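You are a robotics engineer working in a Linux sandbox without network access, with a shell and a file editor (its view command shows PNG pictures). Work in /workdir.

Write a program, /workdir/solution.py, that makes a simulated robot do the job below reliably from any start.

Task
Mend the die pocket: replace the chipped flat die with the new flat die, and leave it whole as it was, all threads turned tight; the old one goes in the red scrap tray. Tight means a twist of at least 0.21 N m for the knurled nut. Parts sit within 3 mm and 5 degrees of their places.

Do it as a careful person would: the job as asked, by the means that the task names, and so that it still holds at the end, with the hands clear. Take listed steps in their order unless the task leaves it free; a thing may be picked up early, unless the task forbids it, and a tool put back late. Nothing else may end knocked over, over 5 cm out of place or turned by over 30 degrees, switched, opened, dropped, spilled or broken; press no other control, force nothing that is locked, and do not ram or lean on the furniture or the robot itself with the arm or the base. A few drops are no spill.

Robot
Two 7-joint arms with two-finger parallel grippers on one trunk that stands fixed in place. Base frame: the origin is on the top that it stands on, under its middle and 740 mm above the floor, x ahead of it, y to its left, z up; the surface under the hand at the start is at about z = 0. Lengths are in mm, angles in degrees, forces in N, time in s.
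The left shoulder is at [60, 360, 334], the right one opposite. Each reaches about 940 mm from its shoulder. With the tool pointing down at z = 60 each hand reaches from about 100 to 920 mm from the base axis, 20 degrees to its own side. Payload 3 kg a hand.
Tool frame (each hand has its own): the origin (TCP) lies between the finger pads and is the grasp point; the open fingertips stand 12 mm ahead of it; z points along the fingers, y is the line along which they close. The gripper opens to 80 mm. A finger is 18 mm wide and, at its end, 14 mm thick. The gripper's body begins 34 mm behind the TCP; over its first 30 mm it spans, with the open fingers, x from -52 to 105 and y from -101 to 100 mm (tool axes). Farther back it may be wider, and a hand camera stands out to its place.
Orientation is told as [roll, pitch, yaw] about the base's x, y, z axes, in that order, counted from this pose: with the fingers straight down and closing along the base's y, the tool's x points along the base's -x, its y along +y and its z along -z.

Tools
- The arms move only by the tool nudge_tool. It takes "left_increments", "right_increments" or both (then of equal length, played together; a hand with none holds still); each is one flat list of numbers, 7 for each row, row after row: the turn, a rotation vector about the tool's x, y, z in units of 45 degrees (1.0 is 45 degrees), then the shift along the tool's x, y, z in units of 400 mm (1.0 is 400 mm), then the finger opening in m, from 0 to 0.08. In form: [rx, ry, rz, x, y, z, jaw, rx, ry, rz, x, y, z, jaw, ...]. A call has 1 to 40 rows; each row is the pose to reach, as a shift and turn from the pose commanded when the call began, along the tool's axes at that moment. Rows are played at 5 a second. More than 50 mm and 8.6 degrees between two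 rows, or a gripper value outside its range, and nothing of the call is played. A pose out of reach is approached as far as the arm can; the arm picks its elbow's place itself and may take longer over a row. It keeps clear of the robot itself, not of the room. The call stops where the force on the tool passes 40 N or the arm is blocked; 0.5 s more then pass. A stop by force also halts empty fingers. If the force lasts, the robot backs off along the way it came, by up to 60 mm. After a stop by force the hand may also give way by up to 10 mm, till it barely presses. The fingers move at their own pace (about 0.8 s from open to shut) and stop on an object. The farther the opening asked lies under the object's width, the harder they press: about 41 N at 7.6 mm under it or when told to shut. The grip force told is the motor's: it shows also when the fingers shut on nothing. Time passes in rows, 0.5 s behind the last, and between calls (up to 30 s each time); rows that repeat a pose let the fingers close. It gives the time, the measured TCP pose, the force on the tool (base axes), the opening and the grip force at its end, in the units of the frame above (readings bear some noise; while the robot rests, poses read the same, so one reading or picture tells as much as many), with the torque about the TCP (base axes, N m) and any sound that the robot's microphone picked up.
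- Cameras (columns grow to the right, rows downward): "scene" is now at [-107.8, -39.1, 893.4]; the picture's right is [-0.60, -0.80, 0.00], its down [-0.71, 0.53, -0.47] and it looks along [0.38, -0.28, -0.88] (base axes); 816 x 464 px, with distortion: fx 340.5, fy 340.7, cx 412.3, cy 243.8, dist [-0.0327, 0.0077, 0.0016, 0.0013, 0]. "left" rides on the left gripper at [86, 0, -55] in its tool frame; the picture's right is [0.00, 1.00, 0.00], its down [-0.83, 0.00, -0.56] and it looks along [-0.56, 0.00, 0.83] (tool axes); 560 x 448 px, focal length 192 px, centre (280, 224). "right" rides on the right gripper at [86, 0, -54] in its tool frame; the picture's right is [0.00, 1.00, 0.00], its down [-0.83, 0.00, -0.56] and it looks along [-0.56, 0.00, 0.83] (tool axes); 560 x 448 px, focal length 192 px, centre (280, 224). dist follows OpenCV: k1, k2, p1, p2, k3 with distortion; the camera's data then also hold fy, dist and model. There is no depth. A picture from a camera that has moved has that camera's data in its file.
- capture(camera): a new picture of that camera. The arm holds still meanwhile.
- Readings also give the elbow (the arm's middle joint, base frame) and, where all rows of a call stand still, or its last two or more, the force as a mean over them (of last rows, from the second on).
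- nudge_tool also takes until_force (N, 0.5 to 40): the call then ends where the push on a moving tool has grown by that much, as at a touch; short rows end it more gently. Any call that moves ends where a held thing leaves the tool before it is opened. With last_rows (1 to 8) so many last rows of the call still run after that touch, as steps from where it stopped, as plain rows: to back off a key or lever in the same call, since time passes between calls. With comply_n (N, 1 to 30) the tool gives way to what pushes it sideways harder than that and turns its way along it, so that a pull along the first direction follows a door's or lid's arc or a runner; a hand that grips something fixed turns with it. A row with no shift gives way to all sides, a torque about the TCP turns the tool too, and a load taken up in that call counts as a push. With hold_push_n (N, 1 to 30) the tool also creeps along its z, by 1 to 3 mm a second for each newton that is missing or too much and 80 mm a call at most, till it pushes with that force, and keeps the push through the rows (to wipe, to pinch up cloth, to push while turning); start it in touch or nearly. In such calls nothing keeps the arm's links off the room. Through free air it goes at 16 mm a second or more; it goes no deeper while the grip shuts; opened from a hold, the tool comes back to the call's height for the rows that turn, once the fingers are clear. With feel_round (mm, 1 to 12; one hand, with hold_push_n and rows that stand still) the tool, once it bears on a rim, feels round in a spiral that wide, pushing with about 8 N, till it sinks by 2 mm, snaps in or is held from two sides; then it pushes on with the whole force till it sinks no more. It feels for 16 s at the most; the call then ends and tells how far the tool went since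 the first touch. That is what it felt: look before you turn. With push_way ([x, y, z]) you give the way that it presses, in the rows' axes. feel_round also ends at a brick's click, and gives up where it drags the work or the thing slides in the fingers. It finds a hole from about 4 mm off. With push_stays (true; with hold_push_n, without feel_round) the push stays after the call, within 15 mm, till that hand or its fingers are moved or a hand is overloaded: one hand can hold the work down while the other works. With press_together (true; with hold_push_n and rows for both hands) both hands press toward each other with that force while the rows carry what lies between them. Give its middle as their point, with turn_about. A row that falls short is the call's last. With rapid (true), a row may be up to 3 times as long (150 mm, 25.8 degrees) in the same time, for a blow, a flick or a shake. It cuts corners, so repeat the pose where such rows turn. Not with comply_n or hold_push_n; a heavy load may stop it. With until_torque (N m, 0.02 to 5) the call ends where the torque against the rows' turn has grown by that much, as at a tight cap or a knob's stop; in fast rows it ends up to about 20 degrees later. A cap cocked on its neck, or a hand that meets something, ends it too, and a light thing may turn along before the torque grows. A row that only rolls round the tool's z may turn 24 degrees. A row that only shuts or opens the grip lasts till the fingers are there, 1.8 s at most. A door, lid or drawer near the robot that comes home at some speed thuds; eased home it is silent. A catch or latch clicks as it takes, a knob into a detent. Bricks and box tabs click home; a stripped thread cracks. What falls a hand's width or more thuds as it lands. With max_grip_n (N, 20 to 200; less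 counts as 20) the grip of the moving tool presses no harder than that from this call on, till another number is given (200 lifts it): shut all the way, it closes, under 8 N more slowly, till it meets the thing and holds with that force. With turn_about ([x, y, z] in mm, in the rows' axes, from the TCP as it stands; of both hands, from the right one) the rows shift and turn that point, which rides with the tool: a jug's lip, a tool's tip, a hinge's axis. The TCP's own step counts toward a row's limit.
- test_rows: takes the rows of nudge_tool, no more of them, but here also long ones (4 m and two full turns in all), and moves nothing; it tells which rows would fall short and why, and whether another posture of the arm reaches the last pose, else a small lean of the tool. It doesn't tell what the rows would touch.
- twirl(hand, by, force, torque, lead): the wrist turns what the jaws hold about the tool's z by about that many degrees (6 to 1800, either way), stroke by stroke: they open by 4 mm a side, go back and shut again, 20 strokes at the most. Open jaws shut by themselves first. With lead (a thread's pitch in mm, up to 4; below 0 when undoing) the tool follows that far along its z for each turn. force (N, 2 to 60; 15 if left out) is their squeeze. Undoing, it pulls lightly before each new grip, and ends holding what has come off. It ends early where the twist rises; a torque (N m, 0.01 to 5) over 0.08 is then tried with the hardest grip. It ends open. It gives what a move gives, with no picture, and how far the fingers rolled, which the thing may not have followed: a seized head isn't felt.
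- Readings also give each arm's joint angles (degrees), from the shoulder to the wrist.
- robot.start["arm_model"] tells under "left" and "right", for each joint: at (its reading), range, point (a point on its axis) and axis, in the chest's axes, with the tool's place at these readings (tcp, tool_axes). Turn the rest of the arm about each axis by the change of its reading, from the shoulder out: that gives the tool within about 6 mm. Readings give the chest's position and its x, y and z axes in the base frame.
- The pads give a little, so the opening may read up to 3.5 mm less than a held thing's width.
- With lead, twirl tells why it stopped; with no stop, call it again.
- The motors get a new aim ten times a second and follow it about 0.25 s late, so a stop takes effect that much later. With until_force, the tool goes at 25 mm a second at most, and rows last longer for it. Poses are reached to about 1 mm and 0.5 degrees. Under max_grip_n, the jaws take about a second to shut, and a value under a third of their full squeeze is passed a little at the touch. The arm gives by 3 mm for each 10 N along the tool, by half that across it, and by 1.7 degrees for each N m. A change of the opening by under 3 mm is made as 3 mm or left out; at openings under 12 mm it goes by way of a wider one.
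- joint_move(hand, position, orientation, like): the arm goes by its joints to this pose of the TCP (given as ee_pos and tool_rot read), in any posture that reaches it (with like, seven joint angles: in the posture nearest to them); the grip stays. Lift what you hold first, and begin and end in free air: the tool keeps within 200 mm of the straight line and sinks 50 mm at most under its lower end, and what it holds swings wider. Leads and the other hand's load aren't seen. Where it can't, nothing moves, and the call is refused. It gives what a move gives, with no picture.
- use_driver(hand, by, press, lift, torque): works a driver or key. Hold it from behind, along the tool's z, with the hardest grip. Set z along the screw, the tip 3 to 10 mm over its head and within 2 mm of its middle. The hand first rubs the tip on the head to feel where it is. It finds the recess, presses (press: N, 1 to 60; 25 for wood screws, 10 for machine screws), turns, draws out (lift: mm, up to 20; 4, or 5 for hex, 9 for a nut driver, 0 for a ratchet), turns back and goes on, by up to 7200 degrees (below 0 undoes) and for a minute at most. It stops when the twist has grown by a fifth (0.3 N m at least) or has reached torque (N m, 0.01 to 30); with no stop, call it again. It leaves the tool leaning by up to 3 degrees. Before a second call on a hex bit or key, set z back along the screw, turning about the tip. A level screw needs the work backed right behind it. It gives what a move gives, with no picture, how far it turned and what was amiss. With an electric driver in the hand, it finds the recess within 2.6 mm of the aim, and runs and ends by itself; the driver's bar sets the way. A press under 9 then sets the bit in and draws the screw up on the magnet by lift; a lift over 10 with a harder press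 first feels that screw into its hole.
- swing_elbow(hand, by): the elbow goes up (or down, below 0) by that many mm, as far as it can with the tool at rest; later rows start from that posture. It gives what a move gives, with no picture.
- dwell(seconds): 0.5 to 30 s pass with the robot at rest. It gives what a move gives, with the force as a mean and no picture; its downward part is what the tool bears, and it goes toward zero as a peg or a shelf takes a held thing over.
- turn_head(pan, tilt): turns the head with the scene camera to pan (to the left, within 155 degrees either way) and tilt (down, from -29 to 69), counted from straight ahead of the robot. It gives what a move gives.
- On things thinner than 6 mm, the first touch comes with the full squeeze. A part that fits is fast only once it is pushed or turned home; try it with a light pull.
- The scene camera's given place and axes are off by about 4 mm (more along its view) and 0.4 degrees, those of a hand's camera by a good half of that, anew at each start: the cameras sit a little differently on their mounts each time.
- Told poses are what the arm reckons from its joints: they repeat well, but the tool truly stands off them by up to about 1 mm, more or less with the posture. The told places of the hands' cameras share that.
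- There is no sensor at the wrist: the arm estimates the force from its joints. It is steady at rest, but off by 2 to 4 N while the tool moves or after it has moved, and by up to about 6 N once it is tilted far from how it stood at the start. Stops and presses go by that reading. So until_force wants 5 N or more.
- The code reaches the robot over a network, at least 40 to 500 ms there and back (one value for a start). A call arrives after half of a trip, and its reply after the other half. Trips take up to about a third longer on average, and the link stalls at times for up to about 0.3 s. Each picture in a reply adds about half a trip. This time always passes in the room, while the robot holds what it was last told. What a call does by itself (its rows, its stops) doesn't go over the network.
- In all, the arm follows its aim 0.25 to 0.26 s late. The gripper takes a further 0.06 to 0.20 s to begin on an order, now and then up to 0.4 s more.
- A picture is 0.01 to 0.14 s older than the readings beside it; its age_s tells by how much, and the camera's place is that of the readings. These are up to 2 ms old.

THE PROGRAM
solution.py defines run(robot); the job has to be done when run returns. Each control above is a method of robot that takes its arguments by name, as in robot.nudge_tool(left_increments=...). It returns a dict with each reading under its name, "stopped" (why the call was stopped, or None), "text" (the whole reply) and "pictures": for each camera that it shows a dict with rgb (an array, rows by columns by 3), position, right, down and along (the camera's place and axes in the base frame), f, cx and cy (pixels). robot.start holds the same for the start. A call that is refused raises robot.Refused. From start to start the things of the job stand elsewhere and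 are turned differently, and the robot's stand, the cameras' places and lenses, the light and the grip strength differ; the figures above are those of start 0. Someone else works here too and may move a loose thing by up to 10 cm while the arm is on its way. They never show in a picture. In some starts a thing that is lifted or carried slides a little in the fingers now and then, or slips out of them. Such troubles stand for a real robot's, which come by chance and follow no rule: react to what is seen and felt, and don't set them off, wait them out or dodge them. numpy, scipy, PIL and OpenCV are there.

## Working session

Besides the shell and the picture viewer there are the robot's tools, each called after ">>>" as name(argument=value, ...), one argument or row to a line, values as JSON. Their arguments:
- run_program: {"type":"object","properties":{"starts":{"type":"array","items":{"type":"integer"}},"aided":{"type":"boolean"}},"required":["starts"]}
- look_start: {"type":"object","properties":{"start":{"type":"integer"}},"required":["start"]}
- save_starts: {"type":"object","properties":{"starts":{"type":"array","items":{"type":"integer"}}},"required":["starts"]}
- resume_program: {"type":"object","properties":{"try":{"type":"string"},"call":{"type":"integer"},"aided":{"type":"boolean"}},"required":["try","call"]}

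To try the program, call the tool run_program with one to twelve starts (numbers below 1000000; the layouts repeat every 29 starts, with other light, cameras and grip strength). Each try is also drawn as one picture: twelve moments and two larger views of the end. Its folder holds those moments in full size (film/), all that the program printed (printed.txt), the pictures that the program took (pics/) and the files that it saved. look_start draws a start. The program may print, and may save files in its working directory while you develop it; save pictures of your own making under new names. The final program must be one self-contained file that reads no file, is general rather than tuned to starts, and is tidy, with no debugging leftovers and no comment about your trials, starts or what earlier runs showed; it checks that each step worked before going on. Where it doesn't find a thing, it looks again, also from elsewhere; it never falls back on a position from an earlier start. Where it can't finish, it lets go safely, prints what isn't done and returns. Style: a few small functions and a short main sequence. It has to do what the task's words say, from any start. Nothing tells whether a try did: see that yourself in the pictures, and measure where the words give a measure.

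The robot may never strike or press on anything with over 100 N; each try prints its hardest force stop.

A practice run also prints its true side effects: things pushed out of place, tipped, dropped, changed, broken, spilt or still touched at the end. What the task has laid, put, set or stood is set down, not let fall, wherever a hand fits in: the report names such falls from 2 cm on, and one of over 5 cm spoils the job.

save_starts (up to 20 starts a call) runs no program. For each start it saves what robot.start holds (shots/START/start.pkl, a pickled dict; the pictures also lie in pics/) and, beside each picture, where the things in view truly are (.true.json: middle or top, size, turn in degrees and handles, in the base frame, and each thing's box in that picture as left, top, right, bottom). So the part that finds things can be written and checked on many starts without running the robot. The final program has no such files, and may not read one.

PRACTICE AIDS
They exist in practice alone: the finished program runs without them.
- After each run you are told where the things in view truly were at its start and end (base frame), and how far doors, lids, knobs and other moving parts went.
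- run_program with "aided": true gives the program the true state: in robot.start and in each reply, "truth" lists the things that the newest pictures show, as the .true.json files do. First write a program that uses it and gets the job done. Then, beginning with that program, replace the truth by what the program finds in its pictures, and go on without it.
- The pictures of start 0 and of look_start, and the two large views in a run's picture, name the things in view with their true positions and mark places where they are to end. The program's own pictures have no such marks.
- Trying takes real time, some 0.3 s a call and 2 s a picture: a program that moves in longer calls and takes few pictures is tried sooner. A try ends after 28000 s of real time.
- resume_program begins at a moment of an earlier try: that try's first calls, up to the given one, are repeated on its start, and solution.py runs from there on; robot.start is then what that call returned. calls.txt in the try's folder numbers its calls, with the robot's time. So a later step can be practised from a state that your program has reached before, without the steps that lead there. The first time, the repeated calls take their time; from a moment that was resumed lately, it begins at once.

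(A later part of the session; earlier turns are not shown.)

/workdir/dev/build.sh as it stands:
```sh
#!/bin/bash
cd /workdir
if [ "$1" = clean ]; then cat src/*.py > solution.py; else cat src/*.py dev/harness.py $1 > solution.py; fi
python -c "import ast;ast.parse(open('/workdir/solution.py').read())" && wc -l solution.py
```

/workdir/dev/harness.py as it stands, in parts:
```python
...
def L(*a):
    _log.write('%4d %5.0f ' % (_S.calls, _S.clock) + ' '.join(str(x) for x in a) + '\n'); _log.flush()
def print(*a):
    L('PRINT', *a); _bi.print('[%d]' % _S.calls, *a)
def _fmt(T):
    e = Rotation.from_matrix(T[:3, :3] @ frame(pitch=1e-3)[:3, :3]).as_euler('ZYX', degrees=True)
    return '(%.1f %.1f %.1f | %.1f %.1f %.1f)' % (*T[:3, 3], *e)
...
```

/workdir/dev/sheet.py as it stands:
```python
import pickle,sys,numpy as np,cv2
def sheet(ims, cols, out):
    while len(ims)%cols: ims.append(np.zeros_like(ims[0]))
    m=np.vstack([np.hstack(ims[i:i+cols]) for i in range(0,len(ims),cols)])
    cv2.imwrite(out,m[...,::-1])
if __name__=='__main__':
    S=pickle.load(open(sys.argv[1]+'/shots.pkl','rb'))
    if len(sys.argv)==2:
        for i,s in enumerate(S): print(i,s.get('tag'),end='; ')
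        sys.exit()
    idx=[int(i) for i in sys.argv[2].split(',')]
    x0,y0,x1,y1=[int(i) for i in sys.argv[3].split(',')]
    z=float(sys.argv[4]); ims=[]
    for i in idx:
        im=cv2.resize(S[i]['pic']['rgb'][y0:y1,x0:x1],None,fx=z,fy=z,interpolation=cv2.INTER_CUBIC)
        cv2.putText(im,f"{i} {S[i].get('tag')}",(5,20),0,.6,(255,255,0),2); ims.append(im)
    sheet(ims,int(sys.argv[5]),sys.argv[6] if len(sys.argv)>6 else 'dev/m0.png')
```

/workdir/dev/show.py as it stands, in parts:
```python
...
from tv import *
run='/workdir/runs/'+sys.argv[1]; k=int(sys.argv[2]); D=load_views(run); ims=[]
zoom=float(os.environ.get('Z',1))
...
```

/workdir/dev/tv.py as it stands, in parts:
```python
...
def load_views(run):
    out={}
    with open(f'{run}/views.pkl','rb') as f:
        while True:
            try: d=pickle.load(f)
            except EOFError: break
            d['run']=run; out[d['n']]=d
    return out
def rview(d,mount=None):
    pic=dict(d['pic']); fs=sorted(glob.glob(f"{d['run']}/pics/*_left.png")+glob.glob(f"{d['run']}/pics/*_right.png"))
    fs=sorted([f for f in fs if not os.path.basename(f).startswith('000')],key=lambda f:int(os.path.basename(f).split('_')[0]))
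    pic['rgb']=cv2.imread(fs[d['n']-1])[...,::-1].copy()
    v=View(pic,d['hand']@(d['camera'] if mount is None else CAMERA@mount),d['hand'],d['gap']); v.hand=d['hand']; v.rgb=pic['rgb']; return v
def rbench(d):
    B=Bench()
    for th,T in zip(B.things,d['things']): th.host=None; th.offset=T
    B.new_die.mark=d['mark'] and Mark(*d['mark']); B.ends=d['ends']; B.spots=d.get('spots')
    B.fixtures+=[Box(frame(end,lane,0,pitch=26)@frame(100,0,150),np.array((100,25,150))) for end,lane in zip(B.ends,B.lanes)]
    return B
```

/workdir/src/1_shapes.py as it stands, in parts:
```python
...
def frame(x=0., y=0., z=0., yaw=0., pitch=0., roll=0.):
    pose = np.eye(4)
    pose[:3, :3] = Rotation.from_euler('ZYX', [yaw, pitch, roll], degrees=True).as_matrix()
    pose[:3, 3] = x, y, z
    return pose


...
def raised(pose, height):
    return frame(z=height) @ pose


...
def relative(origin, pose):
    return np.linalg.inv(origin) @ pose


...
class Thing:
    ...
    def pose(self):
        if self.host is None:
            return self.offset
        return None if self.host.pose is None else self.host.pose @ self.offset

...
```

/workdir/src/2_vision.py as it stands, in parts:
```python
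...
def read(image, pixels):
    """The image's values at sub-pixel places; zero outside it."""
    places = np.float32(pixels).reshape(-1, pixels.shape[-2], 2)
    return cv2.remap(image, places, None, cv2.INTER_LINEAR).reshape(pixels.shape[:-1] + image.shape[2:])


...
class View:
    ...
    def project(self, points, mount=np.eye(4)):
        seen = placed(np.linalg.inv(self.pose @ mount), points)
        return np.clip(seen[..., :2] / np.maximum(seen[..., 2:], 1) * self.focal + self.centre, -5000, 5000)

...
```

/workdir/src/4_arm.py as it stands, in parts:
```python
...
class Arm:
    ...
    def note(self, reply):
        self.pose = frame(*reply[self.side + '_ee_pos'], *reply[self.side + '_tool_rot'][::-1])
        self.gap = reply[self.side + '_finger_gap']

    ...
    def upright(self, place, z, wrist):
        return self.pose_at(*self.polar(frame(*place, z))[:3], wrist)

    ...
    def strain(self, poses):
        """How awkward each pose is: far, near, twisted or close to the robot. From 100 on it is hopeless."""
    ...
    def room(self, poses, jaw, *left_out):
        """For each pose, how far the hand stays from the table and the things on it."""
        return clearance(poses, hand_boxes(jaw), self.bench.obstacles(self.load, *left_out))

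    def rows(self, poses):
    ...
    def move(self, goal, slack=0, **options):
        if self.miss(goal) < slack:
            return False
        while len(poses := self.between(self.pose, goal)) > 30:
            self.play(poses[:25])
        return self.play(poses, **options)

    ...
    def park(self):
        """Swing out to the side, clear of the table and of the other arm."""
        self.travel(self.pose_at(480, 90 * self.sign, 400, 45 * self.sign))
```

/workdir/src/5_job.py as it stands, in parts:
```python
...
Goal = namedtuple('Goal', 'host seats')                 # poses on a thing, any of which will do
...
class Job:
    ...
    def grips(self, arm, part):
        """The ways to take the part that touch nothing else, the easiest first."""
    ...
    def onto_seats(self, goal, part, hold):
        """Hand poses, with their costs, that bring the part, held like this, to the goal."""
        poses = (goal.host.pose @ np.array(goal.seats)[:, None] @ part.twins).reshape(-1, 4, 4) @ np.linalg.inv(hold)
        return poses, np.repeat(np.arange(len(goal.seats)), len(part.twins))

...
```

View /workdir/dev/m1.png

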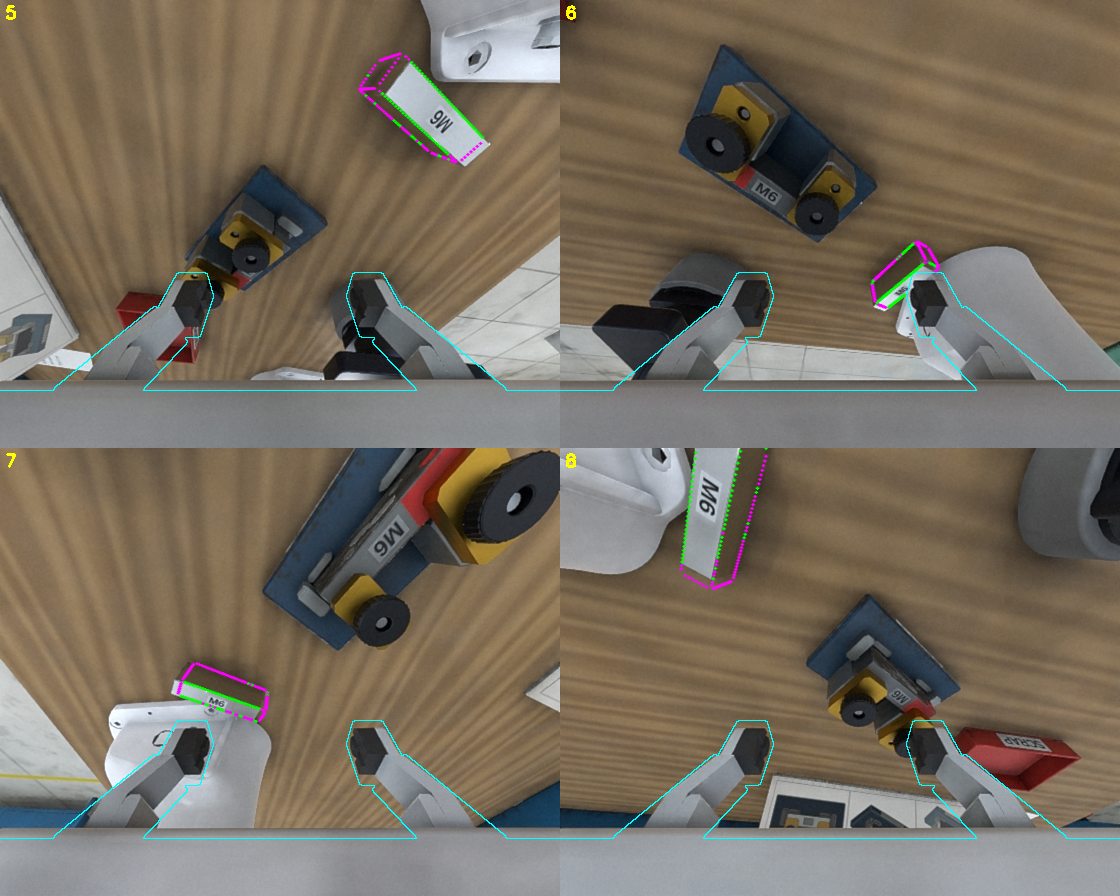

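View /workdir/dev/m0.png

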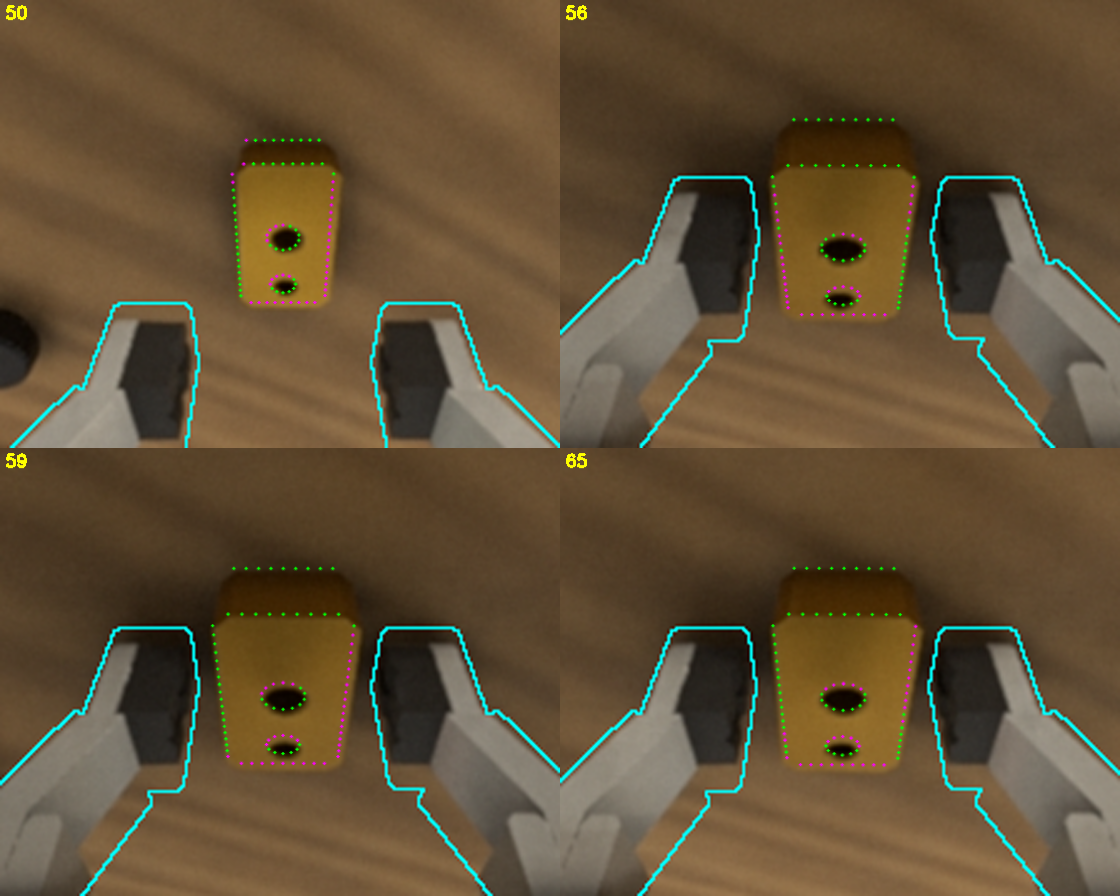

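```bash
cd /workdir; cat > dev/ortho.py <<'E'
import sys; sys.path.insert(0,'/workdir/dev')
from tv import *
run='/workdir/runs/'+sys.argv[1]; D=load_views(run); z=float(sys.argv[2]); x0,x1,y0,y1=map(float,sys.argv[3].split(',')); ims=[]
s=float(os.environ.get('S',1.4))
for n in map(int,sys.argv[4:]):
    v=rview(D[n]); X,Y=np.meshgrid(np.arange(x1,x0,-1/s),np.arange(y1,y0,-1/s),indexing='ij')
    im=read(v.rgb,v.project(np.dstack([X,Y,0*X+z]))).copy()
    for x in np.arange(np.ceil(x0/50)*50,x1,50):
        cv2.line(im,(0,int((x1-x)*s)),(9999,int((x1-x)*s)),(0,255,255),1); cv2.putText(im,'%d'%x,(0,int((x1-x)*s)),0,.4,(255,255,0),1)
    for y in np.arange(np.ceil(y0/50)*50,y1,50):
        cv2.line(im,(int((y1-y)*s),0),(int((y1-y)*s),9999),(0,255,255),1); cv2.putText(im,'%d'%y,(int((y1-y)*s),12),0,.4,(255,255,0),1)
    ims.append(im)
while len(ims)%2 and len(ims)>1: ims.append(0*ims[0])
cv2.imwrite('/workdir/dev/m0.png',np.vstack([np.hstack(ims[i:i+2]) for i in range(0,len(ims),2)])[...,::-1])
E
python dev/ortho.py 022_start28 0 -150,200,-500,-100 5 7 8 14; ls runs/022_start28/pics | head; 
```

```text
000_left.json
000_left.png
000_right.json
000_right.png
000_scene.json
000_scene.png
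010_scene.json
010_scene.png
018_left.json
018_left.png
```

View /workdir/dev/m0.png

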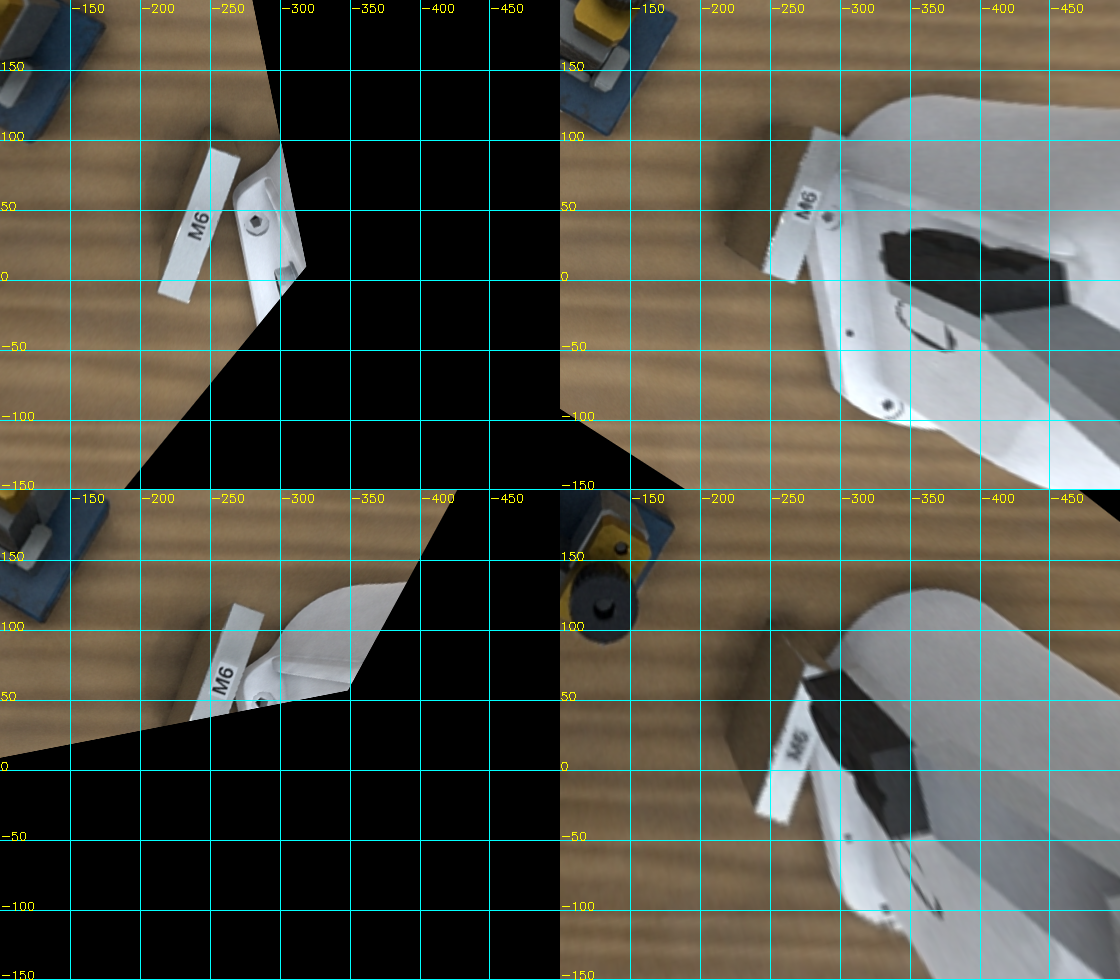

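```bash
cd /workdir; cat >> dev/tv.py <<'E'
class FakeRobot:
    Refused=ValueError
    def __init__(s):
        s.start=pickle.load(open('/workdir/shots/0/start.pkl','rb'))
    def test_rows(s,**k): return {'text':'every row is in reach'}
def rjob(d,main=None):
    J=Job(FakeRobot()); B=rbench(d); J.bench=B
    for a in J.arms: a.bench=B
    J.arms.sort(key=lambda a:a.side!=(main or d['side'])); J.arm=J.arms[0]; J.arm.pose=d['hand']; J.arm.jaw=d['gap']
    return J
def fmt(T):
    e = Rotation.from_matrix(T[:3, :3] @ frame(pitch=1e-3)[:3, :3]).as_euler('ZYX', degrees=True)
    return '(%.1f %.1f %.1f | %.1f %.1f %.1f)' % (*T[:3, 3], *e)
E
cat > dev/a.py <<'E'
import sys; sys.path.insert(0,'/workdir/dev')
from tv import *
D=load_views('/workdir/runs/022_start21'); J=rjob(D[40]); B=J.bench; part=B.new_die; goal=Goal(B.pocket,[part.seat]); arm=J.arm
for g in J.grips(arm,part):
    hold=relative(g.pose,part.pose); poses,c=J.onto_seats(goal,part,hold)
    print(fmt(g.pose),fmt(hold),g.opening,'strain',arm.strain(g.pose),'->',fmt(poses[0]),arm.strain(poses),arm.room(poses,28,part))
E
python dev/a.py
```

```text
(335.5 -126.4 30.0 | 154.6 0.0 0.0) (0.0 -0.0 -13.0 | 180.0 0.0 0.0) 36.000000000000014 strain [0.] -> (194.4 -123.5 46.0 | 68.2 0.0 0.0) [143.63] [4.]
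(346.4 -131.6 30.0 | -25.4 0.0 0.0) (-12.0 0.0 -13.0 | 0.0 0.0 -0.0) 36.0 strain [0.] -> (190.0 -134.6 46.0 | -111.8 0.0 0.0) [0.] [-1.9]
(324.7 -121.3 30.0 | 154.6 0.0 0.0) (-12.0 0.0 -13.0 | 180.0 0.0 0.0) 36.000000000000014 strain [0.] -> (198.9 -112.3 46.0 | 68.2 0.0 0.0) [147.56] [-1.9]
(346.4 -131.6 30.0 | 154.6 0.0 0.0) (12.0 -0.0 -13.0 | 180.0 0.0 0.0) 36.000000000000014 strain [0.] -> (190.0 -134.6 46.0 | 68.2 0.0 0.0) [139.9] [-1.9]
(357.2 -136.7 30.0 | -25.4 0.0 0.0) (-24.0 0.0 -13.0 | 0.0 0.0 -0.0) 36.0 strain [0.] -> (185.5 -145.8 46.0 | -111.8 0.0 0.0) [0.] [-13.9]
(313.8 -116.1 30.0 | 154.6 0.0 0.0) (-24.0 0.0 -13.0 | 180.0 0.0 0.0) 36.000000000000014 strain [0.] -> (203.3 -101.2 46.0 | 68.2 0.0 0.0) [151.7] [-13.9]
(357.2 -136.7 30.0 | 154.6 0.0 0.0) (24.0 -0.0 -13.0 | 180.0 0.0 0.0) 36.000000000000014 strain [0.] -> (185.5 -145.8 46.0 | 68.2 0.0 0.0) [136.35] [-13.9]
(335.5 -126.4 30.0 | -25.4 20.0 0.0) (4.4 -0.0 -12.2 | 0.0 -20.0 -0.0) 36.0 strain [0.] -> (194.4 -123.5 46.0 | -111.8 20.0 0.0) [18.4] [-6.88]
(335.5 -126.4 30.0 | 154.6 20.0 0.0) (4.4 0.0 -12.2 | 180.0 20.0 0.0) 36.000000000000014 strain [0.] -> (194.4 -123.5 46.0 | 68.2 20.0 0.0) [155.39] [-6.88]
(335.5 -126.4 30.0 | 154.6 -20.0 0.0) (-4.4 0.0 -12.2 | 180.0 -20.0 -0.0) 36.000000000000014 strain [0.] -> (194.4 -123.5 46.0 | 68.2 -20.0 -0.0) [133.47] [-6.88]
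(368.1 -141.8 30.0 | -25.4 0.0 0.0) (-36.0 0.0 -13.0 | 0.0 0.0 -0.0) 36.0 strain [0.] -> (181.0 -156.9 46.0 | -111.8 0.0 0.0) [0.] [-16.]
(303.0 -111.0 30.0 | 154.6 0.0 0.0) (-36.0 0.0 -13.0 | 180.0 0.0 0.0) 36.000000000000014 strain [0.] -> (207.8 -90.1 46.0 | 68.2 0.0 0.0) [156.06] [-16.]
(368.1 -141.8 30.0 | 154.6 0.0 0.0) (36.0 0.0 -13.0 | 180.0 0.0 0.0) 36.000000000000014 strain [0.] -> (181.0 -156.9 46.0 | 68.2 0.0 0.0) [132.98] [-16.]
(324.7 -121.3 30.0 | -25.4 20.0 0.0) (15.7 -0.0 -8.1 | 0.0 -20.0 -0.0) 36.0 strain [0.] -> (198.9 -112.3 46.0 | -111.8 20.0 0.0) [7.86] [-10.98]
(346.4 -131.6 30.0 | -25.4 20.0 0.0) (-6.8 -0.0 -16.3 | 0.0 -20.0 -0.0) 36.0 strain [0.] -> (190.0 -134.6 46.0 | -111.8 20.0 0.0) [33.36] [-3.7]
(324.7 -121.3 30.0 | 154.6 -20.0 0.0) (-15.7 0.0 -8.1 | 180.0 -20.0 -0.0) 36.000000000000014 strain [0.] -> (198.9 -112.3 46.0 | 68.2 -20.0 -0.0) [136.87] [-10.98]
(346.4 -131.6 30.0 | 154.6 -20.0 0.0) (6.8 0.0 -16.3 | 180.0 -20.0 -0.0) 36.000000000000014 strain [0.] -> (190.0 -134.6 46.0 | 68.2 -20.0 -0.0) [142.61] [-3.7]
(346.4 -131.6 30.0 | 154.6 20.0 0.0) (15.7 0.0 -8.1 | 180.0 20.0 0.0) 36.000000000000014 strain [0.] -> (190.0 -134.6 46.0 | 68.2 20.0 0.0) [151.07] [-10.98]
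(357.2 -136.7 30.0 | -25.4 20.0 0.0) (-18.1 0.0 -20.4 | 0.0 -20.0 -0.0) 36.0 strain [0.] -> (185.5 -145.8 46.0 | -111.8 20.0 0.0) [52.73] [-14.97]
(313.8 -116.1 30.0 | -25.4 20.0 0.0) (27.0 -0.0 -4.0 | 0.0 -20.0 -0.0) 36.0 strain [0.] -> (203.3 -101.2 46.0 | -111.8 20.0 0.0) [1.74] [-17.43]
(357.2 -136.7 30.0 | 154.6 -20.0 0.0) (18.1 0.0 -20.4 | 180.0 -20.0 -0.0) 36.000000000000014 strain [0.] -> (185.5 -145.8 46.0 | 68.2 -20.0 -0.0) [180.3] [-14.97]
(357.2 -136.7 30.0 | 154.6 20.0 0.0) (27.0 0.0 -4.0 | 180.0 20.0 0.0) 36.000000000000014 strain [0.] -> (185.5 -145.8 46.0 | 68.2 20.0 0.0) [146.96] [-17.43]
(313.8 -116.1 30.0 | 154.6 -20.0 0.0) (-27.0 0.0 -4.0 | 180.0 -20.0 -0.0) 36.000000000000014 strain [0.] -> (203.3 -101.2 46.0 | 68.2 -20.0 -0.0) [140.45] [-17.43]
(368.1 -141.8 30.0 | -25.4 20.0 0.0) (-29.4 -0.0 -24.5 | 0.0 -20.0 -0.0) 36.0 strain [0.] -> (181.0 -156.9 46.0 | -111.8 20.0 0.0) [76.51] [-17.5]
(303.0 -111.0 30.0 | -25.4 20.0 0.0) (38.3 0.0 0.1 | 0.0 -20.0 -0.0) 36.0 strain [0.] -> (207.8 -90.1 46.0 | -111.8 20.0 0.0) [0.] [-17.5]
(303.0 -111.0 30.0 | 154.6 -20.0 0.0) (-38.3 0.0 0.1 | 180.0 -20.0 -0.0) 36.000000000000014 strain [0.] -> (207.8 -90.1 46.0 | 68.2 -20.0 -0.0) [144.21] [-19.19]
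(368.1 -141.8 30.0 | 154.6 20.0 0.0) (38.3 0.0 0.1 | 180.0 20.0 0.0) 36.000000000000014 strain [0.] -> (181.0 -156.9 46.0 | 68.2 20.0 0.0) [143.06] [-17.5]
(346.4 -131.6 30.0 | -25.4 45.0 0.0) (0.7 0.0 -17.7 | 0.0 -45.0 -0.0) 36.0 strain [0.] -> (190.0 -134.6 46.0 | -111.8 45.0 0.0) [88.95] [-6.34]
(357.2 -136.7 30.0 | -25.4 45.0 0.0) (-7.8 -0.0 -26.2 | 0.0 -45.0 -0.0) 36.0 strain [0.] -> (185.5 -145.8 46.0 | -111.8 45.0 0.0) [119.18] [-15.29]
(368.1 -141.8 30.0 | -25.4 45.0 0.0) (-16.3 -0.0 -34.6 | 0.0 -45.0 -0.0) 36.0 strain [0.] -> (181.0 -156.9 46.0 | -111.8 45.0 0.0) [153.83] [-17.5]
```

```bash
cd /workdir; python - <<'E'
import json,glob
for s in range(29):
    f=glob.glob(f'shots/{s}/**/*scene.true.json',recursive=True)
    if not f: print(s,'none'); continue
    t=json.load(open(f[0])); t=t if isinstance(t,list) else t.get('things',t)
    print(s,[(x['name'],[round(v) for v in x['centre'][:2]],round(x['yaw'])) for x in t if x['name'] in('die pocket','flat die','scrap tray') and 'centre' in x])
E
cat dev/p_off.py | head -30
```

```text
0 [('die pocket', [224, -115], -142), ('flat die', [226, -327], -12), ('scrap tray', [400, 80], -90)]
1 [('die pocket', [317, -166], -62), ('flat die', [178, -145], -66), ('scrap tray', [350, 80], -90)]
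2 [('die pocket', [318, -126], -40), ('flat die', [320, -303], 129), ('scrap tray', [400, 130], -90)]
3 [('die pocket', [356, -151], -38), ('flat die', [150, -94], 87), ('scrap tray', [350, 130], -90)]
4 [('die pocket', [167, -51], -137), ('flat die', [159, -226], -85), ('scrap tray', [350, 180], -90)]
5 [('die pocket', [330, -93], 132), ('flat die', [264, 75], 102)]
6 [('die pocket', [317, -73], -40), ('flat die', [448, -219], -180), ('scrap tray', [400, 180], -90)]
7 [('die pocket', [266, -118], -128), ('flat die', [66, -168], 118), ('scrap tray', [300, 130], -90)]
8 [('die pocket', [237, -116], -106), ('flat die', [448, -421], -17), ('scrap tray', [400, 80], -90)]
9 [('die pocket', [97, -150], -72), ('flat die', [409, -42], -10)]
10 [('die pocket', [315, -106], -98), ('flat die', [262, -339], 5), ('scrap tray', [400, 80], -90)]
11 [('die pocket', [302, -134], -75), ('flat die', [146, -248], -171), ('scrap tray', [400, 180], -90)]
12 [('die pocket', [276, -86], -161), ('flat die', [102, -171], 158), ('scrap tray', [350, 130], -90)]
13 [('die pocket', [308, -77], -54), ('flat die', [116, -179], -119), ('scrap tray', [350, 130], -90)]
14 [('die pocket', [276, 0], -138), ('flat die', [187, -292], 127), ('scrap tray', [400, 180], -90)]
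15 [('die pocket', [314, -75], -115), ('flat die', [166, -71], -87), ('scrap tray', [350, 180], -90)]
16 [('die pocket', [279, -132], -47), ('flat die', [337, -326], 89), ('scrap tray', [330, 52], -11)]
17 [('die pocket', [466, -286], -82), ('flat die', [237, -194], 2), ('scrap tray', [278, -46], -138)]
18 [('die pocket', [222, 3], -103), ('flat die', [80, -178], 2), ('scrap tray', [400, 180], -90)]
19 [('die pocket', [438, -118], -147), ('flat die', [287, -205], -156), ('scrap tray', [400, 130], -90)]
20 [('die pocket', [192, -110], -123), ('flat die', [369, -200], -81), ('scrap tray', [400, 80], -90)]
21 [('die pocket', [200, -127], -112), ('flat die', [336, -127], -25), ('scrap tray', [400, 180], -90)]
22 [('die pocket', [215, -186], -95), ('flat die', [324, -475], -77), ('scrap tray', [400, 80], -90)]
23 [('die pocket', [392, -119], -157), ('flat die', [142, -6], -136), ('scrap tray', [400, 180], -90)]
24 [('die pocket', [89, -133], -95), ('flat die', [333, -121], -157), ('scrap tray', [350, 130], -90)]
25 [('die pocket', [287, -99], -61), ('flat die', [364, -335], 106), ('scrap tray', [350, 130], -90)]
26 [('die pocket', [209, -135], -91), ('flat die', [382, -118], -38), ('scrap tray', [400, 180], -90)]
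27 [('die pocket', [323, -301], -137), ('flat die', [152, -181], -69), ('scrap tray', [350, 80], -90)]
28 [('die pocket', [181, -90], -121), ('flat die', [65, -240], -20), ('scrap tray', [300, 130], -90)]
_ch = Job.check_hold; _rng = np.random.default_rng(int(_time.time())); _put = Job.put
def put(self, part, goal):
    _S.bad = goal.host is self.bench.pocket and part.name != 'new die' and not getattr(part, 'tried', 0)
    if _S.bad: part.tried = 1
    return _put(self, part, goal)
def check_hold(self, view):
    _ch(self, view)
    if getattr(_S, 'bad', 0):
        _S.bad = 0; a = _rng.uniform(0, 7); d = _rng.uniform(1, 2.5); L('OFFSET', d * np.cos(a), d * np.sin(a))
        self.arm.load.offset = frame(d * np.cos(a), d * np.sin(a)) @ self.arm.load.offset
Job.check_hold = check_hold; Job.put = put
```

```bash
cd /workdir; cat > dev/p_self.py <<'E'
def _run(robot):
    job = Job(robot); left, arm = job.arms
    left.park(); arm.park(); arm.jaw = 28
    out = []
    for target, bearing in (((60, 360), -80), ((60, 360), -40), ((0, 0), 35)):
        u = np.array([np.cos(np.radians(bearing)), np.sin(np.radians(bearing))])
        for pitch, z in ((0, 30), (25, 35), (-25, 35)):
            for wrist in range(-150, 151, 37):
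                a = arm.upright(target + u * 215, z, wrist) @ frame(pitch=pitch)
                b = a.copy(); b[:2, 3] = target + u * 65
                try:
                    arm.move(raised(arm.pose, 125 - arm.pose[2, 3])) if arm.pose[2, 3] < 120 else 0
                    arm.move(raised(a, 90)); arm.move(a)
                except Mishap as m:
                    L('NOSTART', target, bearing, pitch, wrist, m); continue
                poses = [a + (b - a) * k / 10 for k in range(1, 11)]
                t = robot.test_rows(**arm.rows(poses))['text']
                r = robot.nudge_tool(**arm.rows(poses)); arm.note(r)
                L('RES', target, bearing, pitch, wrist, _fmt(arm.pose), 'dist %.0f' % np.linalg.norm(arm.pose[:2, 3] - target), '|T', t[:150].replace('\n', ' '), '|X', [l for l in r['text'].split('\n') if 'reach' in l], r['stopped'])
                out.append((target, bearing, pitch, wrist, arm.pose, t, r['text']))
                try: arm.move(a)
                except Mishap as m: L('NOBACK', m)
    _pk.dump(out, open('self.pkl', 'wb'))
E
dev/build.sh dev/p_self.py
```

```text
1204 solution.py
```

>>> run_program(
  starts=[8],
)

```text
start 8: the program ran to its end; ended at 491 s after 358 calls; force stops 0; side effects: none; picture: runs/023_start8/film.png
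truly, at the start (base frame, mm): die pocket middle [237.0, -116.0, 37.0], turned -106.0 degrees; flat die middle [448.0, -421.0, 17.0], turned -17.0 degrees; die clamp middle [263.0, -89.0, 56.0], turned -106.0 degrees; die clamp middle [245.0, -152.0, 56.0], turned -106.0 degrees; knurled nut middle [262.0, -88.0, 70.0], turned -106.0 degrees; knurled nut middle [244.0, -152.0, 70.0], turned -106.0 degrees; chipped flat die middle [232.0, -114.0, 33.0], turned -106.0 degrees; red scrap tray top [400.0, 80.0, 4.0], turned -90.0 degrees; leaflet middle [643.0, -174.0, 133.0], turned -92.0 degrees; scrap tray middle [400.0, 80.0, 15.0], turned -90.0 degrees; job card middle [660.0, 270.0, 0.0], turned -103.0 degrees
truly, at the end (base frame, mm): die pocket middle [237.0, -116.0, 37.0], turned -106.0 degrees; flat die middle [448.0, -421.0, 17.0], turned -17.0 degrees; die clamp middle [263.0, -89.0, 56.0], turned -106.0 degrees; die clamp middle [245.0, -152.0, 56.0], turned -106.0 degrees; knurled nut middle [262.0, -88.0, 70.0], turned -106.0 degrees; knurled nut middle [244.0, -152.0, 70.0], turned -106.0 degrees; chipped flat die middle [232.0, -114.0, 33.0], turned -106.0 degrees; scrap tray middle [400.0, 80.0, 15.0], turned -90.0 degrees
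calls 358 views 0 tests 54 clock 490 wall 171 cpu 2
```

```bash
cd /workdir; grep -E "RES|NOSTART|NOBACK|Trace" runs/023_start8/log.txt | sed -e 's/right hand would fall short//; s/right hand out of reach, approached as far as the arm can//; s/the arm would meet//g; s/no clear posture.*|X/ |X/; s/degrees//g; s/  */ /g' | cut -c1-230 | awk '{$1="";$2="";print}' | head -90
```

```text
  RES (60, 360) -80 0 -150 (94.2 168.5 30.0 | -19.1 0.2 -0.1) dist 195 |T : row 2, 3, 4, 5, 6, 7, 8, 9, 10 (row 2: the robot's body; short by 9.0 mm and 0.0 ; no clear pos |X [": row 2 (row 2: the robot's body; short by 9.0 m
  RES (60, 360) -80 0 -113 (96.0 157.1 29.6 | 17.6 0.0 0.0) dist 206 |T : row 1, 2, 3, 4, 5, 6, 7, 8, 9, 10 (row 1: the robot's body; short by 6.0 mm and 0.0 ; no clear |X [": row 1 (row 1: the robot's body; short by 6.0 mm a
  RES (60, 360) -80 0 -76 (89.2 195.0 29.8 | 54.8 0.1 0.2) dist 168 |T : row 4, 5, 6, 7, 8, 9, 10 (row 4: the robot's body; short by 12.0 mm and 0.0 ; |X [": row 4 (row 4: the robot's body; short by 12.0 mm and 0.0 )"] None
  RES (60, 360) -80 0 -39 (88.4 204.0 29.6 | 91.9 -0.1 0.3) dist 159 |T : row 4, 5, 6, 7, 8, 9, 10 (row 4: the other arm; short by 4.0 mm and 0.0 ; |X [': row 4 (row 4: the other arm; short by 4.0 mm and 0.0 )'] None
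  RES (60, 360) -80 0 -2 (86.9 205.1 29.8 | 128.7 0.1 -0.3) dist 157 |T : row 5, 6, 7, 8, 9, 10 (row 5: the other arm; short by 18.0 mm and 0.0 ; |X [': row 5 (row 5: the other arm; short by 18.0 mm and 0.0 )'] None
  RES (60, 360) -80 0 35 (94.0 162.6 30.1 | 165.8 0.0 0.2) dist 200 |T : row 2, 3, 4, 5, 6, 7, 8, 9, 10 (row 2: the robot's body; short by 15.0 mm and 0.0 ; no clear po |X [": row 2 (row 2: the robot's body; short by 15.0 mm
  RES (60, 360) -80 0 72 (95.5 157.4 29.7 | -157.4 -0.1 0.2) dist 206 |T : row 1, 2, 3, 4, 5, 6, 7, 8, 9, 10 (row 1: the robot's body; short by 6.0 mm and 0.0 ; no clear |X [": row 1 (row 1: the robot's body; short by 6.0 mm
  RES (60, 360) -80 0 109 (90.4 186.0 29.7 | -120.0 0.1 -0.4) dist 177 |T : row 3, 4, 5, 6, 7, 8, 9, 10 (row 3: the robot's body; short by 7.0 mm and 0.0 ; no clear postur |X [": row 3 (row 3: the robot's body; short by 7.0 m
  RES (60, 360) -80 0 146 (96.4 149.7 30.0 | -83.1 -0.1 -0.4) dist 213 |T : row 1, 2, 3, 4, 5, 6, 7, 8, 9, 10 (row 1: the robot's body; short by 14.0 mm and 0.0 ; no clear |X [": row 1 (row 1: the robot's body; short by 14.0
  NOSTART (60, 360) -80 25 -150 the hand does not get there
  NOSTART (60, 360) -80 25 -113 the hand does not get there
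  NOSTART (60, 360) -80 25 -76 the hand does not get there
  NOSTART (60, 360) -80 25 -39 the hand does not get there
  NOSTART (60, 360) -80 25 -2 the hand does not get there
  RES (60, 360) -80 25 35 (97.3 149.8 34.3 | 165.7 25.0 0.2) dist 213 |T : row 1, 2, 3, 4, 5, 6, 7, 8, 9, 10 (row 1: the robot's body; short by 14.0 mm and 0.0 ; no clear |X [": row 1 (row 1: the robot's body; short by 14.0 m
  RES (60, 360) -80 25 72 (94.5 167.2 34.6 | -157.6 24.6 -0.1) dist 196 |T : row 2, 3, 4, 5, 6, 7, 8, 9, 10 (row 2: the robot's body; short by 11.0 mm and 0.0 ; no clear po |X [": row 2 (row 2: the robot's body; short by 11.
  RES (60, 360) -80 25 109 (87.4 203.2 35.7 | -120.0 24.9 -0.2) dist 159 |T : row 4, 5, 6, 7, 8, 9, 10 (row 4: the robot's body; short by 5.0 mm and 0.0 ; |X [": row 4 (row 4: the robot's body; short by 5.0 mm and 0.0 )"] No
  RES (60, 360) -80 25 146 (91.2 189.7 34.7 | -83.6 25.2 -0.2) dist 173 |T : row 3, 4, 5, 6, 7, 8, 9, 10 (row 3: the robot's body; short by 4.0 mm and 0.0 ; no clear postur |X [": row 3 (row 3: the robot's body; short by 4.0
  NOSTART (60, 360) -80 -25 -150 the hand does not get there
  NOSTART (60, 360) -80 -25 -113 the hand does not get there
  RES (60, 360) -80 -25 -76 (86.8 209.0 35.1 | 54.5 -24.9 0.4) dist 153 |T : row 5, 6, 7, 8, 9, 10 (row 5: the robot's body; short by 13.0 mm and 0.0 ; |X [": row 5 (row 5: the robot's body; short by 13.0 mm and 0.0 )"] None
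  RES (60, 360) -80 -25 -39 (82.5 228.5 34.7 | 92.1 -24.9 -0.2) dist 133 |T : row 6, 7, 8, 9, 10 (row 6: the robot's body; short by 8.0 mm and 0.0 ; |X [": row 6 (row 6: the robot's body; short by 8.0 mm and 0.0 )"] None
  RES (60, 360) -80 -25 -2 (83.6 225.8 34.8 | 129.1 -24.7 0.0) dist 136 |T : row 6, 7, 8, 9, 10 (row 6: the robot's body; short by 11.0 mm and 0.0 ; |X [": row 6 (row 6: the robot's body; short by 11.0 mm and 0.0 )"] None
  RES (60, 360) -80 -25 35 (91.0 178.9 35.7 | 165.8 -24.5 -0.1) dist 184 |T : row 3, 4, 5, 6, 7, 8, 9, 10 (row 3: the robot's body; short by 14.0 mm and 0.0 ; no clear postu |X [": row 3 (row 3: the robot's body; short by 1
  RES (60, 360) -80 -25 72 (96.0 153.9 35.5 | -157.2 -25.1 0.0) dist 209 |T : row 1, 2, 3, 4, 5, 6, 7, 8, 9, 10 (row 1: the robot's body; short by 10.0 mm and 0.0 ; no clear |X [": row 1 (row 1: the robot's body; short by 1
  NOSTART (60, 360) -80 -25 109 the hand does not get there
  NOSTART (60, 360) -80 -25 146 the hand does not get there
  RES (60, 360) -40 0 -150 (224.3 222.0 30.2 | -30.6 -0.1 0.0) dist 215 |T : row 1, 2, 3, 4, 5, 6, 7, 8, 9, 10 (row 1: the robot's body; short by 14.0 mm and 0.0 ; no clear |X [": row 1 (row 1: the robot's body; short by 14
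  RES (60, 360) -40 0 -113 (190.1 249.6 29.2 | 6.5 -0.2 0.1) dist 171 |T : row 4, 5, 6, 7, 8, 9, 10 (row 4: the other arm; short by 15.0 mm and 0.0 ; |X [': row 4 (row 4: the other arm; short by 15.0 mm and 0.0 )'] None
  RES (60, 360) -40 0 -76 (218.8 226.2 30.0 | 42.9 0.0 0.2) dist 208 |T : row 1, 2, 3, 4, 5, 6, 7, 8, 9, 10 (row 1: the robot's body; short by 8.0 mm and 0.0 ; no clear |X [": row 1 (row 1: the robot's body; short by 8.0 mm
  RES (60, 360) -40 0 -39 (207.0 235.8 30.6 | 80.2 -0.3 -0.0) dist 192 |T : row 2, 3, 4, 5, 6, 7, 8, 9, 10 (row 2: the robot's body; short by 8.0 mm and 0.0 ; no clear pos |X [": row 2 (row 2: the robot's body; short by 8.0
  RES (60, 360) -40 0 -2 (184.8 255.3 29.8 | 117.2 0.2 0.1) dist 163 |T : row 4, 5, 6, 7, 8, 9, 10 (row 4: the other arm; short by 8.0 mm and 0.0 ; |X [': row 4 (row 4: the other arm; short by 8.0 mm and 0.0 )'] None
  RES (60, 360) -40 0 35 (185.1 255.6 29.9 | 154.0 -0.1 0.2) dist 163 |T : row 4, 5, 6, 7, 8, 9, 10 (row 4: the other arm; short by 7.0 mm and 0.0 ; |X [': row 4 (row 4: the other arm; short by 7.0 mm and 0.0 )'] None
  RES (60, 360) -40 0 72 (201.4 240.9 29.2 | -168.6 0.3 0.0) dist 185 |T : row 3, 4, 5, 6, 7, 8, 9, 10 (row 3: the robot's body; short by 15.0 mm and 0.0 ; no clear postu |X [": row 3 (row 3: the robot's body; short by 15.0
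  RES (60, 360) -40 0 109 (218.2 228.0 30.0 | -132.3 0.1 0.3) dist 206 |T : row 1, 2, 3, 4, 5, 6, 7, 8, 9, 10 (row 1: the robot's body; short by 7.0 mm and 0.0 ; no clear |X [": row 1 (row 1: the robot's body; short by 7.0
  RES (60, 360) -40 0 146 (205.9 238.8 30.2 | -94.8 0.0 0.1) dist 190 |T : row 2, 3, 4, 5, 6, 7, 8, 9, 10 (row 2: the robot's body; short by 5.0 mm and 0.0 ; no clear pos |X [": row 2 (row 2: the robot's body; short by 5.0
  NOSTART (60, 360) -40 25 -150 the hand does not get there
  NOSTART (60, 360) -40 25 -113 the hand does not get there
  NOSTART (60, 360) -40 25 -76 the hand does not get there
  NOSTART (60, 360) -40 25 -39 the hand does not get there
  NOSTART (60, 360) -40 25 -2 the hand does not get there
  NOSTART (60, 360) -40 25 35 the hand does not get there
  NOSTART (60, 360) -40 25 72 the hand does not get there
  NOSTART (60, 360) -40 25 109 the hand does not get there
  NOSTART (60, 360) -40 25 146 the hand does not get there
  NOSTART (60, 360) -40 -25 -150 the hand does not get there
  NOSTART (60, 360) -40 -25 -113 the hand does not get there
  RES (60, 360) -40 -25 -76 (220.8 225.3 34.5 | 43.3 -24.9 -0.4) dist 210 |T : row 1, 2, 3, 4, 5, 6, 7, 8, 9, 10 (row 1: the robot's body; short by 10.0 mm and 0.0 ; no clear |X [": row 1 (row 1: the robot's body; short by
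  RES (60, 360) -40 -25 -39 (192.7 248.6 34.3 | 80.0 -24.8 0.1) dist 173 |T : row 4, 5, 6, 7, 8, 9, 10 (row 4: the robot's body; short by 18.0 mm and 0.0 ; |X [": row 4 (row 4: the robot's body; short by 18.0 mm and 0.0 )"]
  RES (60, 360) -40 -25 -2 (165.3 271.5 35.1 | 117.4 -25.2 -0.0) dist 138 |T : row 6, 7, 8, 9, 10 (row 6: the robot's body; short by 12.0 mm and 0.0 ; |X [": row 6 (row 6: the robot's body; short by 12.0 mm and 0.0 )"] None
  RES (60, 360) -40 -25 35 (163.6 273.1 34.2 | 153.8 -24.9 0.3) dist 135 |T : row 6, 7, 8, 9, 10 (row 6: the robot's body; short by 10.0 mm and 0.0 ; |X [": row 6 (row 6: the robot's body; short by 10.0 mm and 0.0 )"] None
  RES (60, 360) -40 -25 72 (179.3 260.1 35.0 | -168.7 -24.8 0.1) dist 156 |T : row 5, 6, 7, 8, 9, 10 (row 5: the robot's body; short by 16.0 mm and 0.0 ; |X [": row 5 (row 5: the robot's body; short by 16.0 mm and 0.0 )"] N
  RES (60, 360) -40 -25 109 (216.6 228.9 35.1 | -132.0 -24.8 0.2) dist 204 |T : row 1, 2, 3, 4, 5, 6, 7, 8, 9, 10 (row 1: the robot's body; short by 5.0 mm and 0.0 ; no clear |X [": row 1 (row 1: the robot's body; short by
  NOSTART (60, 360) -40 -25 146 the hand does not get there
  RES (0, 0) 35 0 -150 (120.5 83.8 29.6 | -28.4 0.0 0.0) dist 147 |T : row 5, 6, 7, 8, 9, 10 (row 5: the robot's body; short by 8.0 mm and 0.0 ; |X [": row 5 (row 5: the robot's body; short by 8.0 mm and 0.0 )"] None
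  RES (0, 0) 35 0 -113 (83.4 58.4 30.6 | 8.5 -0.2 0.3) dist 102 |T : row 8, 9, 10 (row 8: the robot's body; short by 7.0 mm and 0.0 ; |X [": row 8 (row 8: the robot's body; short by 7.0 mm and 0.0 )"] None
  RES (0, 0) 35 0 -76 (113.2 79.8 28.9 | 45.6 -0.2 -0.3) dist 139 |T : row 6, 7, 8, 9, 10 (row 6: the robot's body; short by 13.0 mm and 0.0 ; |X [": row 6 (row 6: the robot's body; short by 13.0 mm and 0.0 )"] None
  RES (0, 0) 35 0 -39 (70.4 48.6 29.8 | 82.7 0.1 -0.4) dist 86 |T : row 9, 10 (row 9: the robot's body; short by 5.0 mm and 0.0 ; |X [": row 9 (row 9: the robot's body; short by 5.0 mm and 0.0 )"] None
  RES (0, 0) 35 0 -2 (110.5 77.8 30.1 | 119.6 0.0 -0.1) dist 135 |T : row 6, 7, 8, 9, 10 (row 6: the robot's body; short by 10.0 mm and 0.0 ; |X [": row 6 (row 6: the robot's body; short by 10.0 mm and 0.0 )"] None
  RES (0, 0) 35 0 35 (81.2 56.6 30.7 | 156.4 0.1 -0.2) dist 99 |T : row 8, 9, 10 (row 8: the robot's body; short by 4.0 mm and 0.0 ; |X [": row 8 (row 8: the robot's body; short by 4.0 mm and 0.0 )"] None
  RES (0, 0) 35 0 72 (71.8 49.7 29.6 | -166.4 0.0 -0.3) dist 87 |T : row 9, 10 (row 9: the robot's body; short by 8.0 mm and 0.0 ; |X [": row 9 (row 9: the robot's body; short by 8.0 mm and 0.0 )"] None
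  RES (0, 0) 35 0 109 (72.3 50.4 30.0 | -129.6 0.2 0.0) dist 88 |T : row 9, 10 (row 9: the robot's body; short by 8.0 mm and 0.0 ; |X [": row 9 (row 9: the robot's body; short by 8.0 mm and 0.0 )"] None
  RES (0, 0) 35 0 146 (70.8 49.2 29.8 | -92.4 0.0 0.2) dist 86 |T : row 9, 10 (row 9: the robot's body; short by 7.0 mm and 0.0 ; |X [": row 9 (row 9: the robot's body; short by 7.0 mm and 0.0 )"] None
  RES (0, 0) 35 25 -150 (68.8 49.3 34.4 | -29.0 24.6 0.2) dist 85 |T : row 9, 10 (row 9: the robot's body; short by 5.0 mm and 0.0 ; |X [": row 9 (row 9: the robot's body; short by 5.0 mm and 0.0 )"] None
  RES (0, 0) 35 25 -113 (61.0 42.3 34.7 | 8.2 24.8 -0.2) dist 74 |T : row 10 (row 10: the robot's body; short by 9.0 mm and 0.0 ; |X [": row 10 (row 10: the robot's body; short by 9.0 mm and 0.0 )"] None
  RES (0, 0) 35 25 -76 (68.2 47.8 35.2 | 45.5 24.6 -0.1) dist 83 |T : row 9, 10 (row 9: the robot's body; short by 4.0 mm and 0.0 ; |X [": row 9 (row 9: the robot's body; short by 4.0 mm and 0.0 )"] None
  NOSTART (0, 0) 35 25 -39 the hand does not get there
  NOSTART (0, 0) 35 25 -2 the hand does not get there
  NOSTART (0, 0) 35 25 35 the hand does not get there
  NOSTART (0, 0) 35 25 72 the hand does not get there
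  NOSTART (0, 0) 35 25 109 the hand does not get there
  NOSTART (0, 0) 35 25 146 the hand does not get there
  NOSTART (0, 0) 35 -25 -150 the hand does not get there
  RES (0, 0) 35 -25 -113 (135.4 94.3 35.3 | 8.2 -24.7 0.5) dist 165 |T : row 4, 5, 6, 7, 8, 9, 10 (row 4: the robot's body; short by 10.0 mm and 0.0 ; |X [": row 4 (row 4: the robot's body; short by 10.0 mm and 0.0 )"] None
  RES (0, 0) 35 -25 -76 (143.2 100.5 35.4 | 45.4 -25.0 0.1) dist 175 |T : row 3, 4, 5, 6, 7, 8, 9, 10 (row 3: the robot's body; short by 5.0 mm and 0.0 ; no clear postur |X [": row 3 (row 3: the robot's body; short by 5.0 m
  RES (0, 0) 35 -25 -39 (95.5 67.1 35.1 | 82.6 -25.1 -0.1) dist 117 |T : row 7, 8, 9, 10 (row 7: the robot's body; short by 8.0 mm and 0.0 ; |X [": row 7 (row 7: the robot's body; short by 8.0 mm and 0.0 )"] None
  RES (0, 0) 35 -25 -2 (110.7 78.6 34.8 | 119.5 -25.0 -0.1) dist 136 |T : row 6, 7, 8, 9, 10 (row 6: the robot's body; short by 10.0 mm and 0.0 ; |X [": row 6 (row 6: the robot's body; short by 10.0 mm and 0.0 )"] None
  RES (0, 0) 35 -25 35 (68.9 48.5 34.4 | 156.5 -24.7 -0.2) dist 84 |T : row 9, 10 (row 9: the robot's body; short by 5.0 mm and 0.0 ; |X [": row 9 (row 9: the robot's body; short by 5.0 mm and 0.0 )"] None
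  RES (0, 0) 35 -25 72 (58.9 41.6 35.1 | -166.9 -25.0 0.3) dist 72 |T : row 10 (row 10: the robot's body; short by 7.0 mm and 0.0 ; |X [": row 10 (row 10: the robot's body; short by 7.0 mm and 0.0 )"] None
  RES (0, 0) 35 -25 109 (56.6 39.2 34.1 | -129.6 -25.0 0.2) dist 69 |T : row 10 (row 10: the robot's body; short by 4.0 mm and 0.0 ; |X [": row 10 (row 10: the robot's body; short by 4.0 mm and 0.0 )"] None
  NOSTART (0, 0) 35 -25 146 the hand does not get there
```

```bash
cd /workdir; ls runs/022_start21/film | head -20; python - <<'E'
import cv2,numpy as np,glob
fs=sorted(glob.glob('/workdir/runs/022_start21/film/*'))
print([cv2.imread(f).shape for f in fs[:2]])
E
```

```text
00_0s.png
01_45s.png
02_81s.png
03_102s.png
04_147s.png
05_206s.png
06_289s.png
07_397s.png
08_548s.png
09_643s.png
10_752s.png
11_870s.png
[(400, 640, 3), (400, 640, 3)]
```

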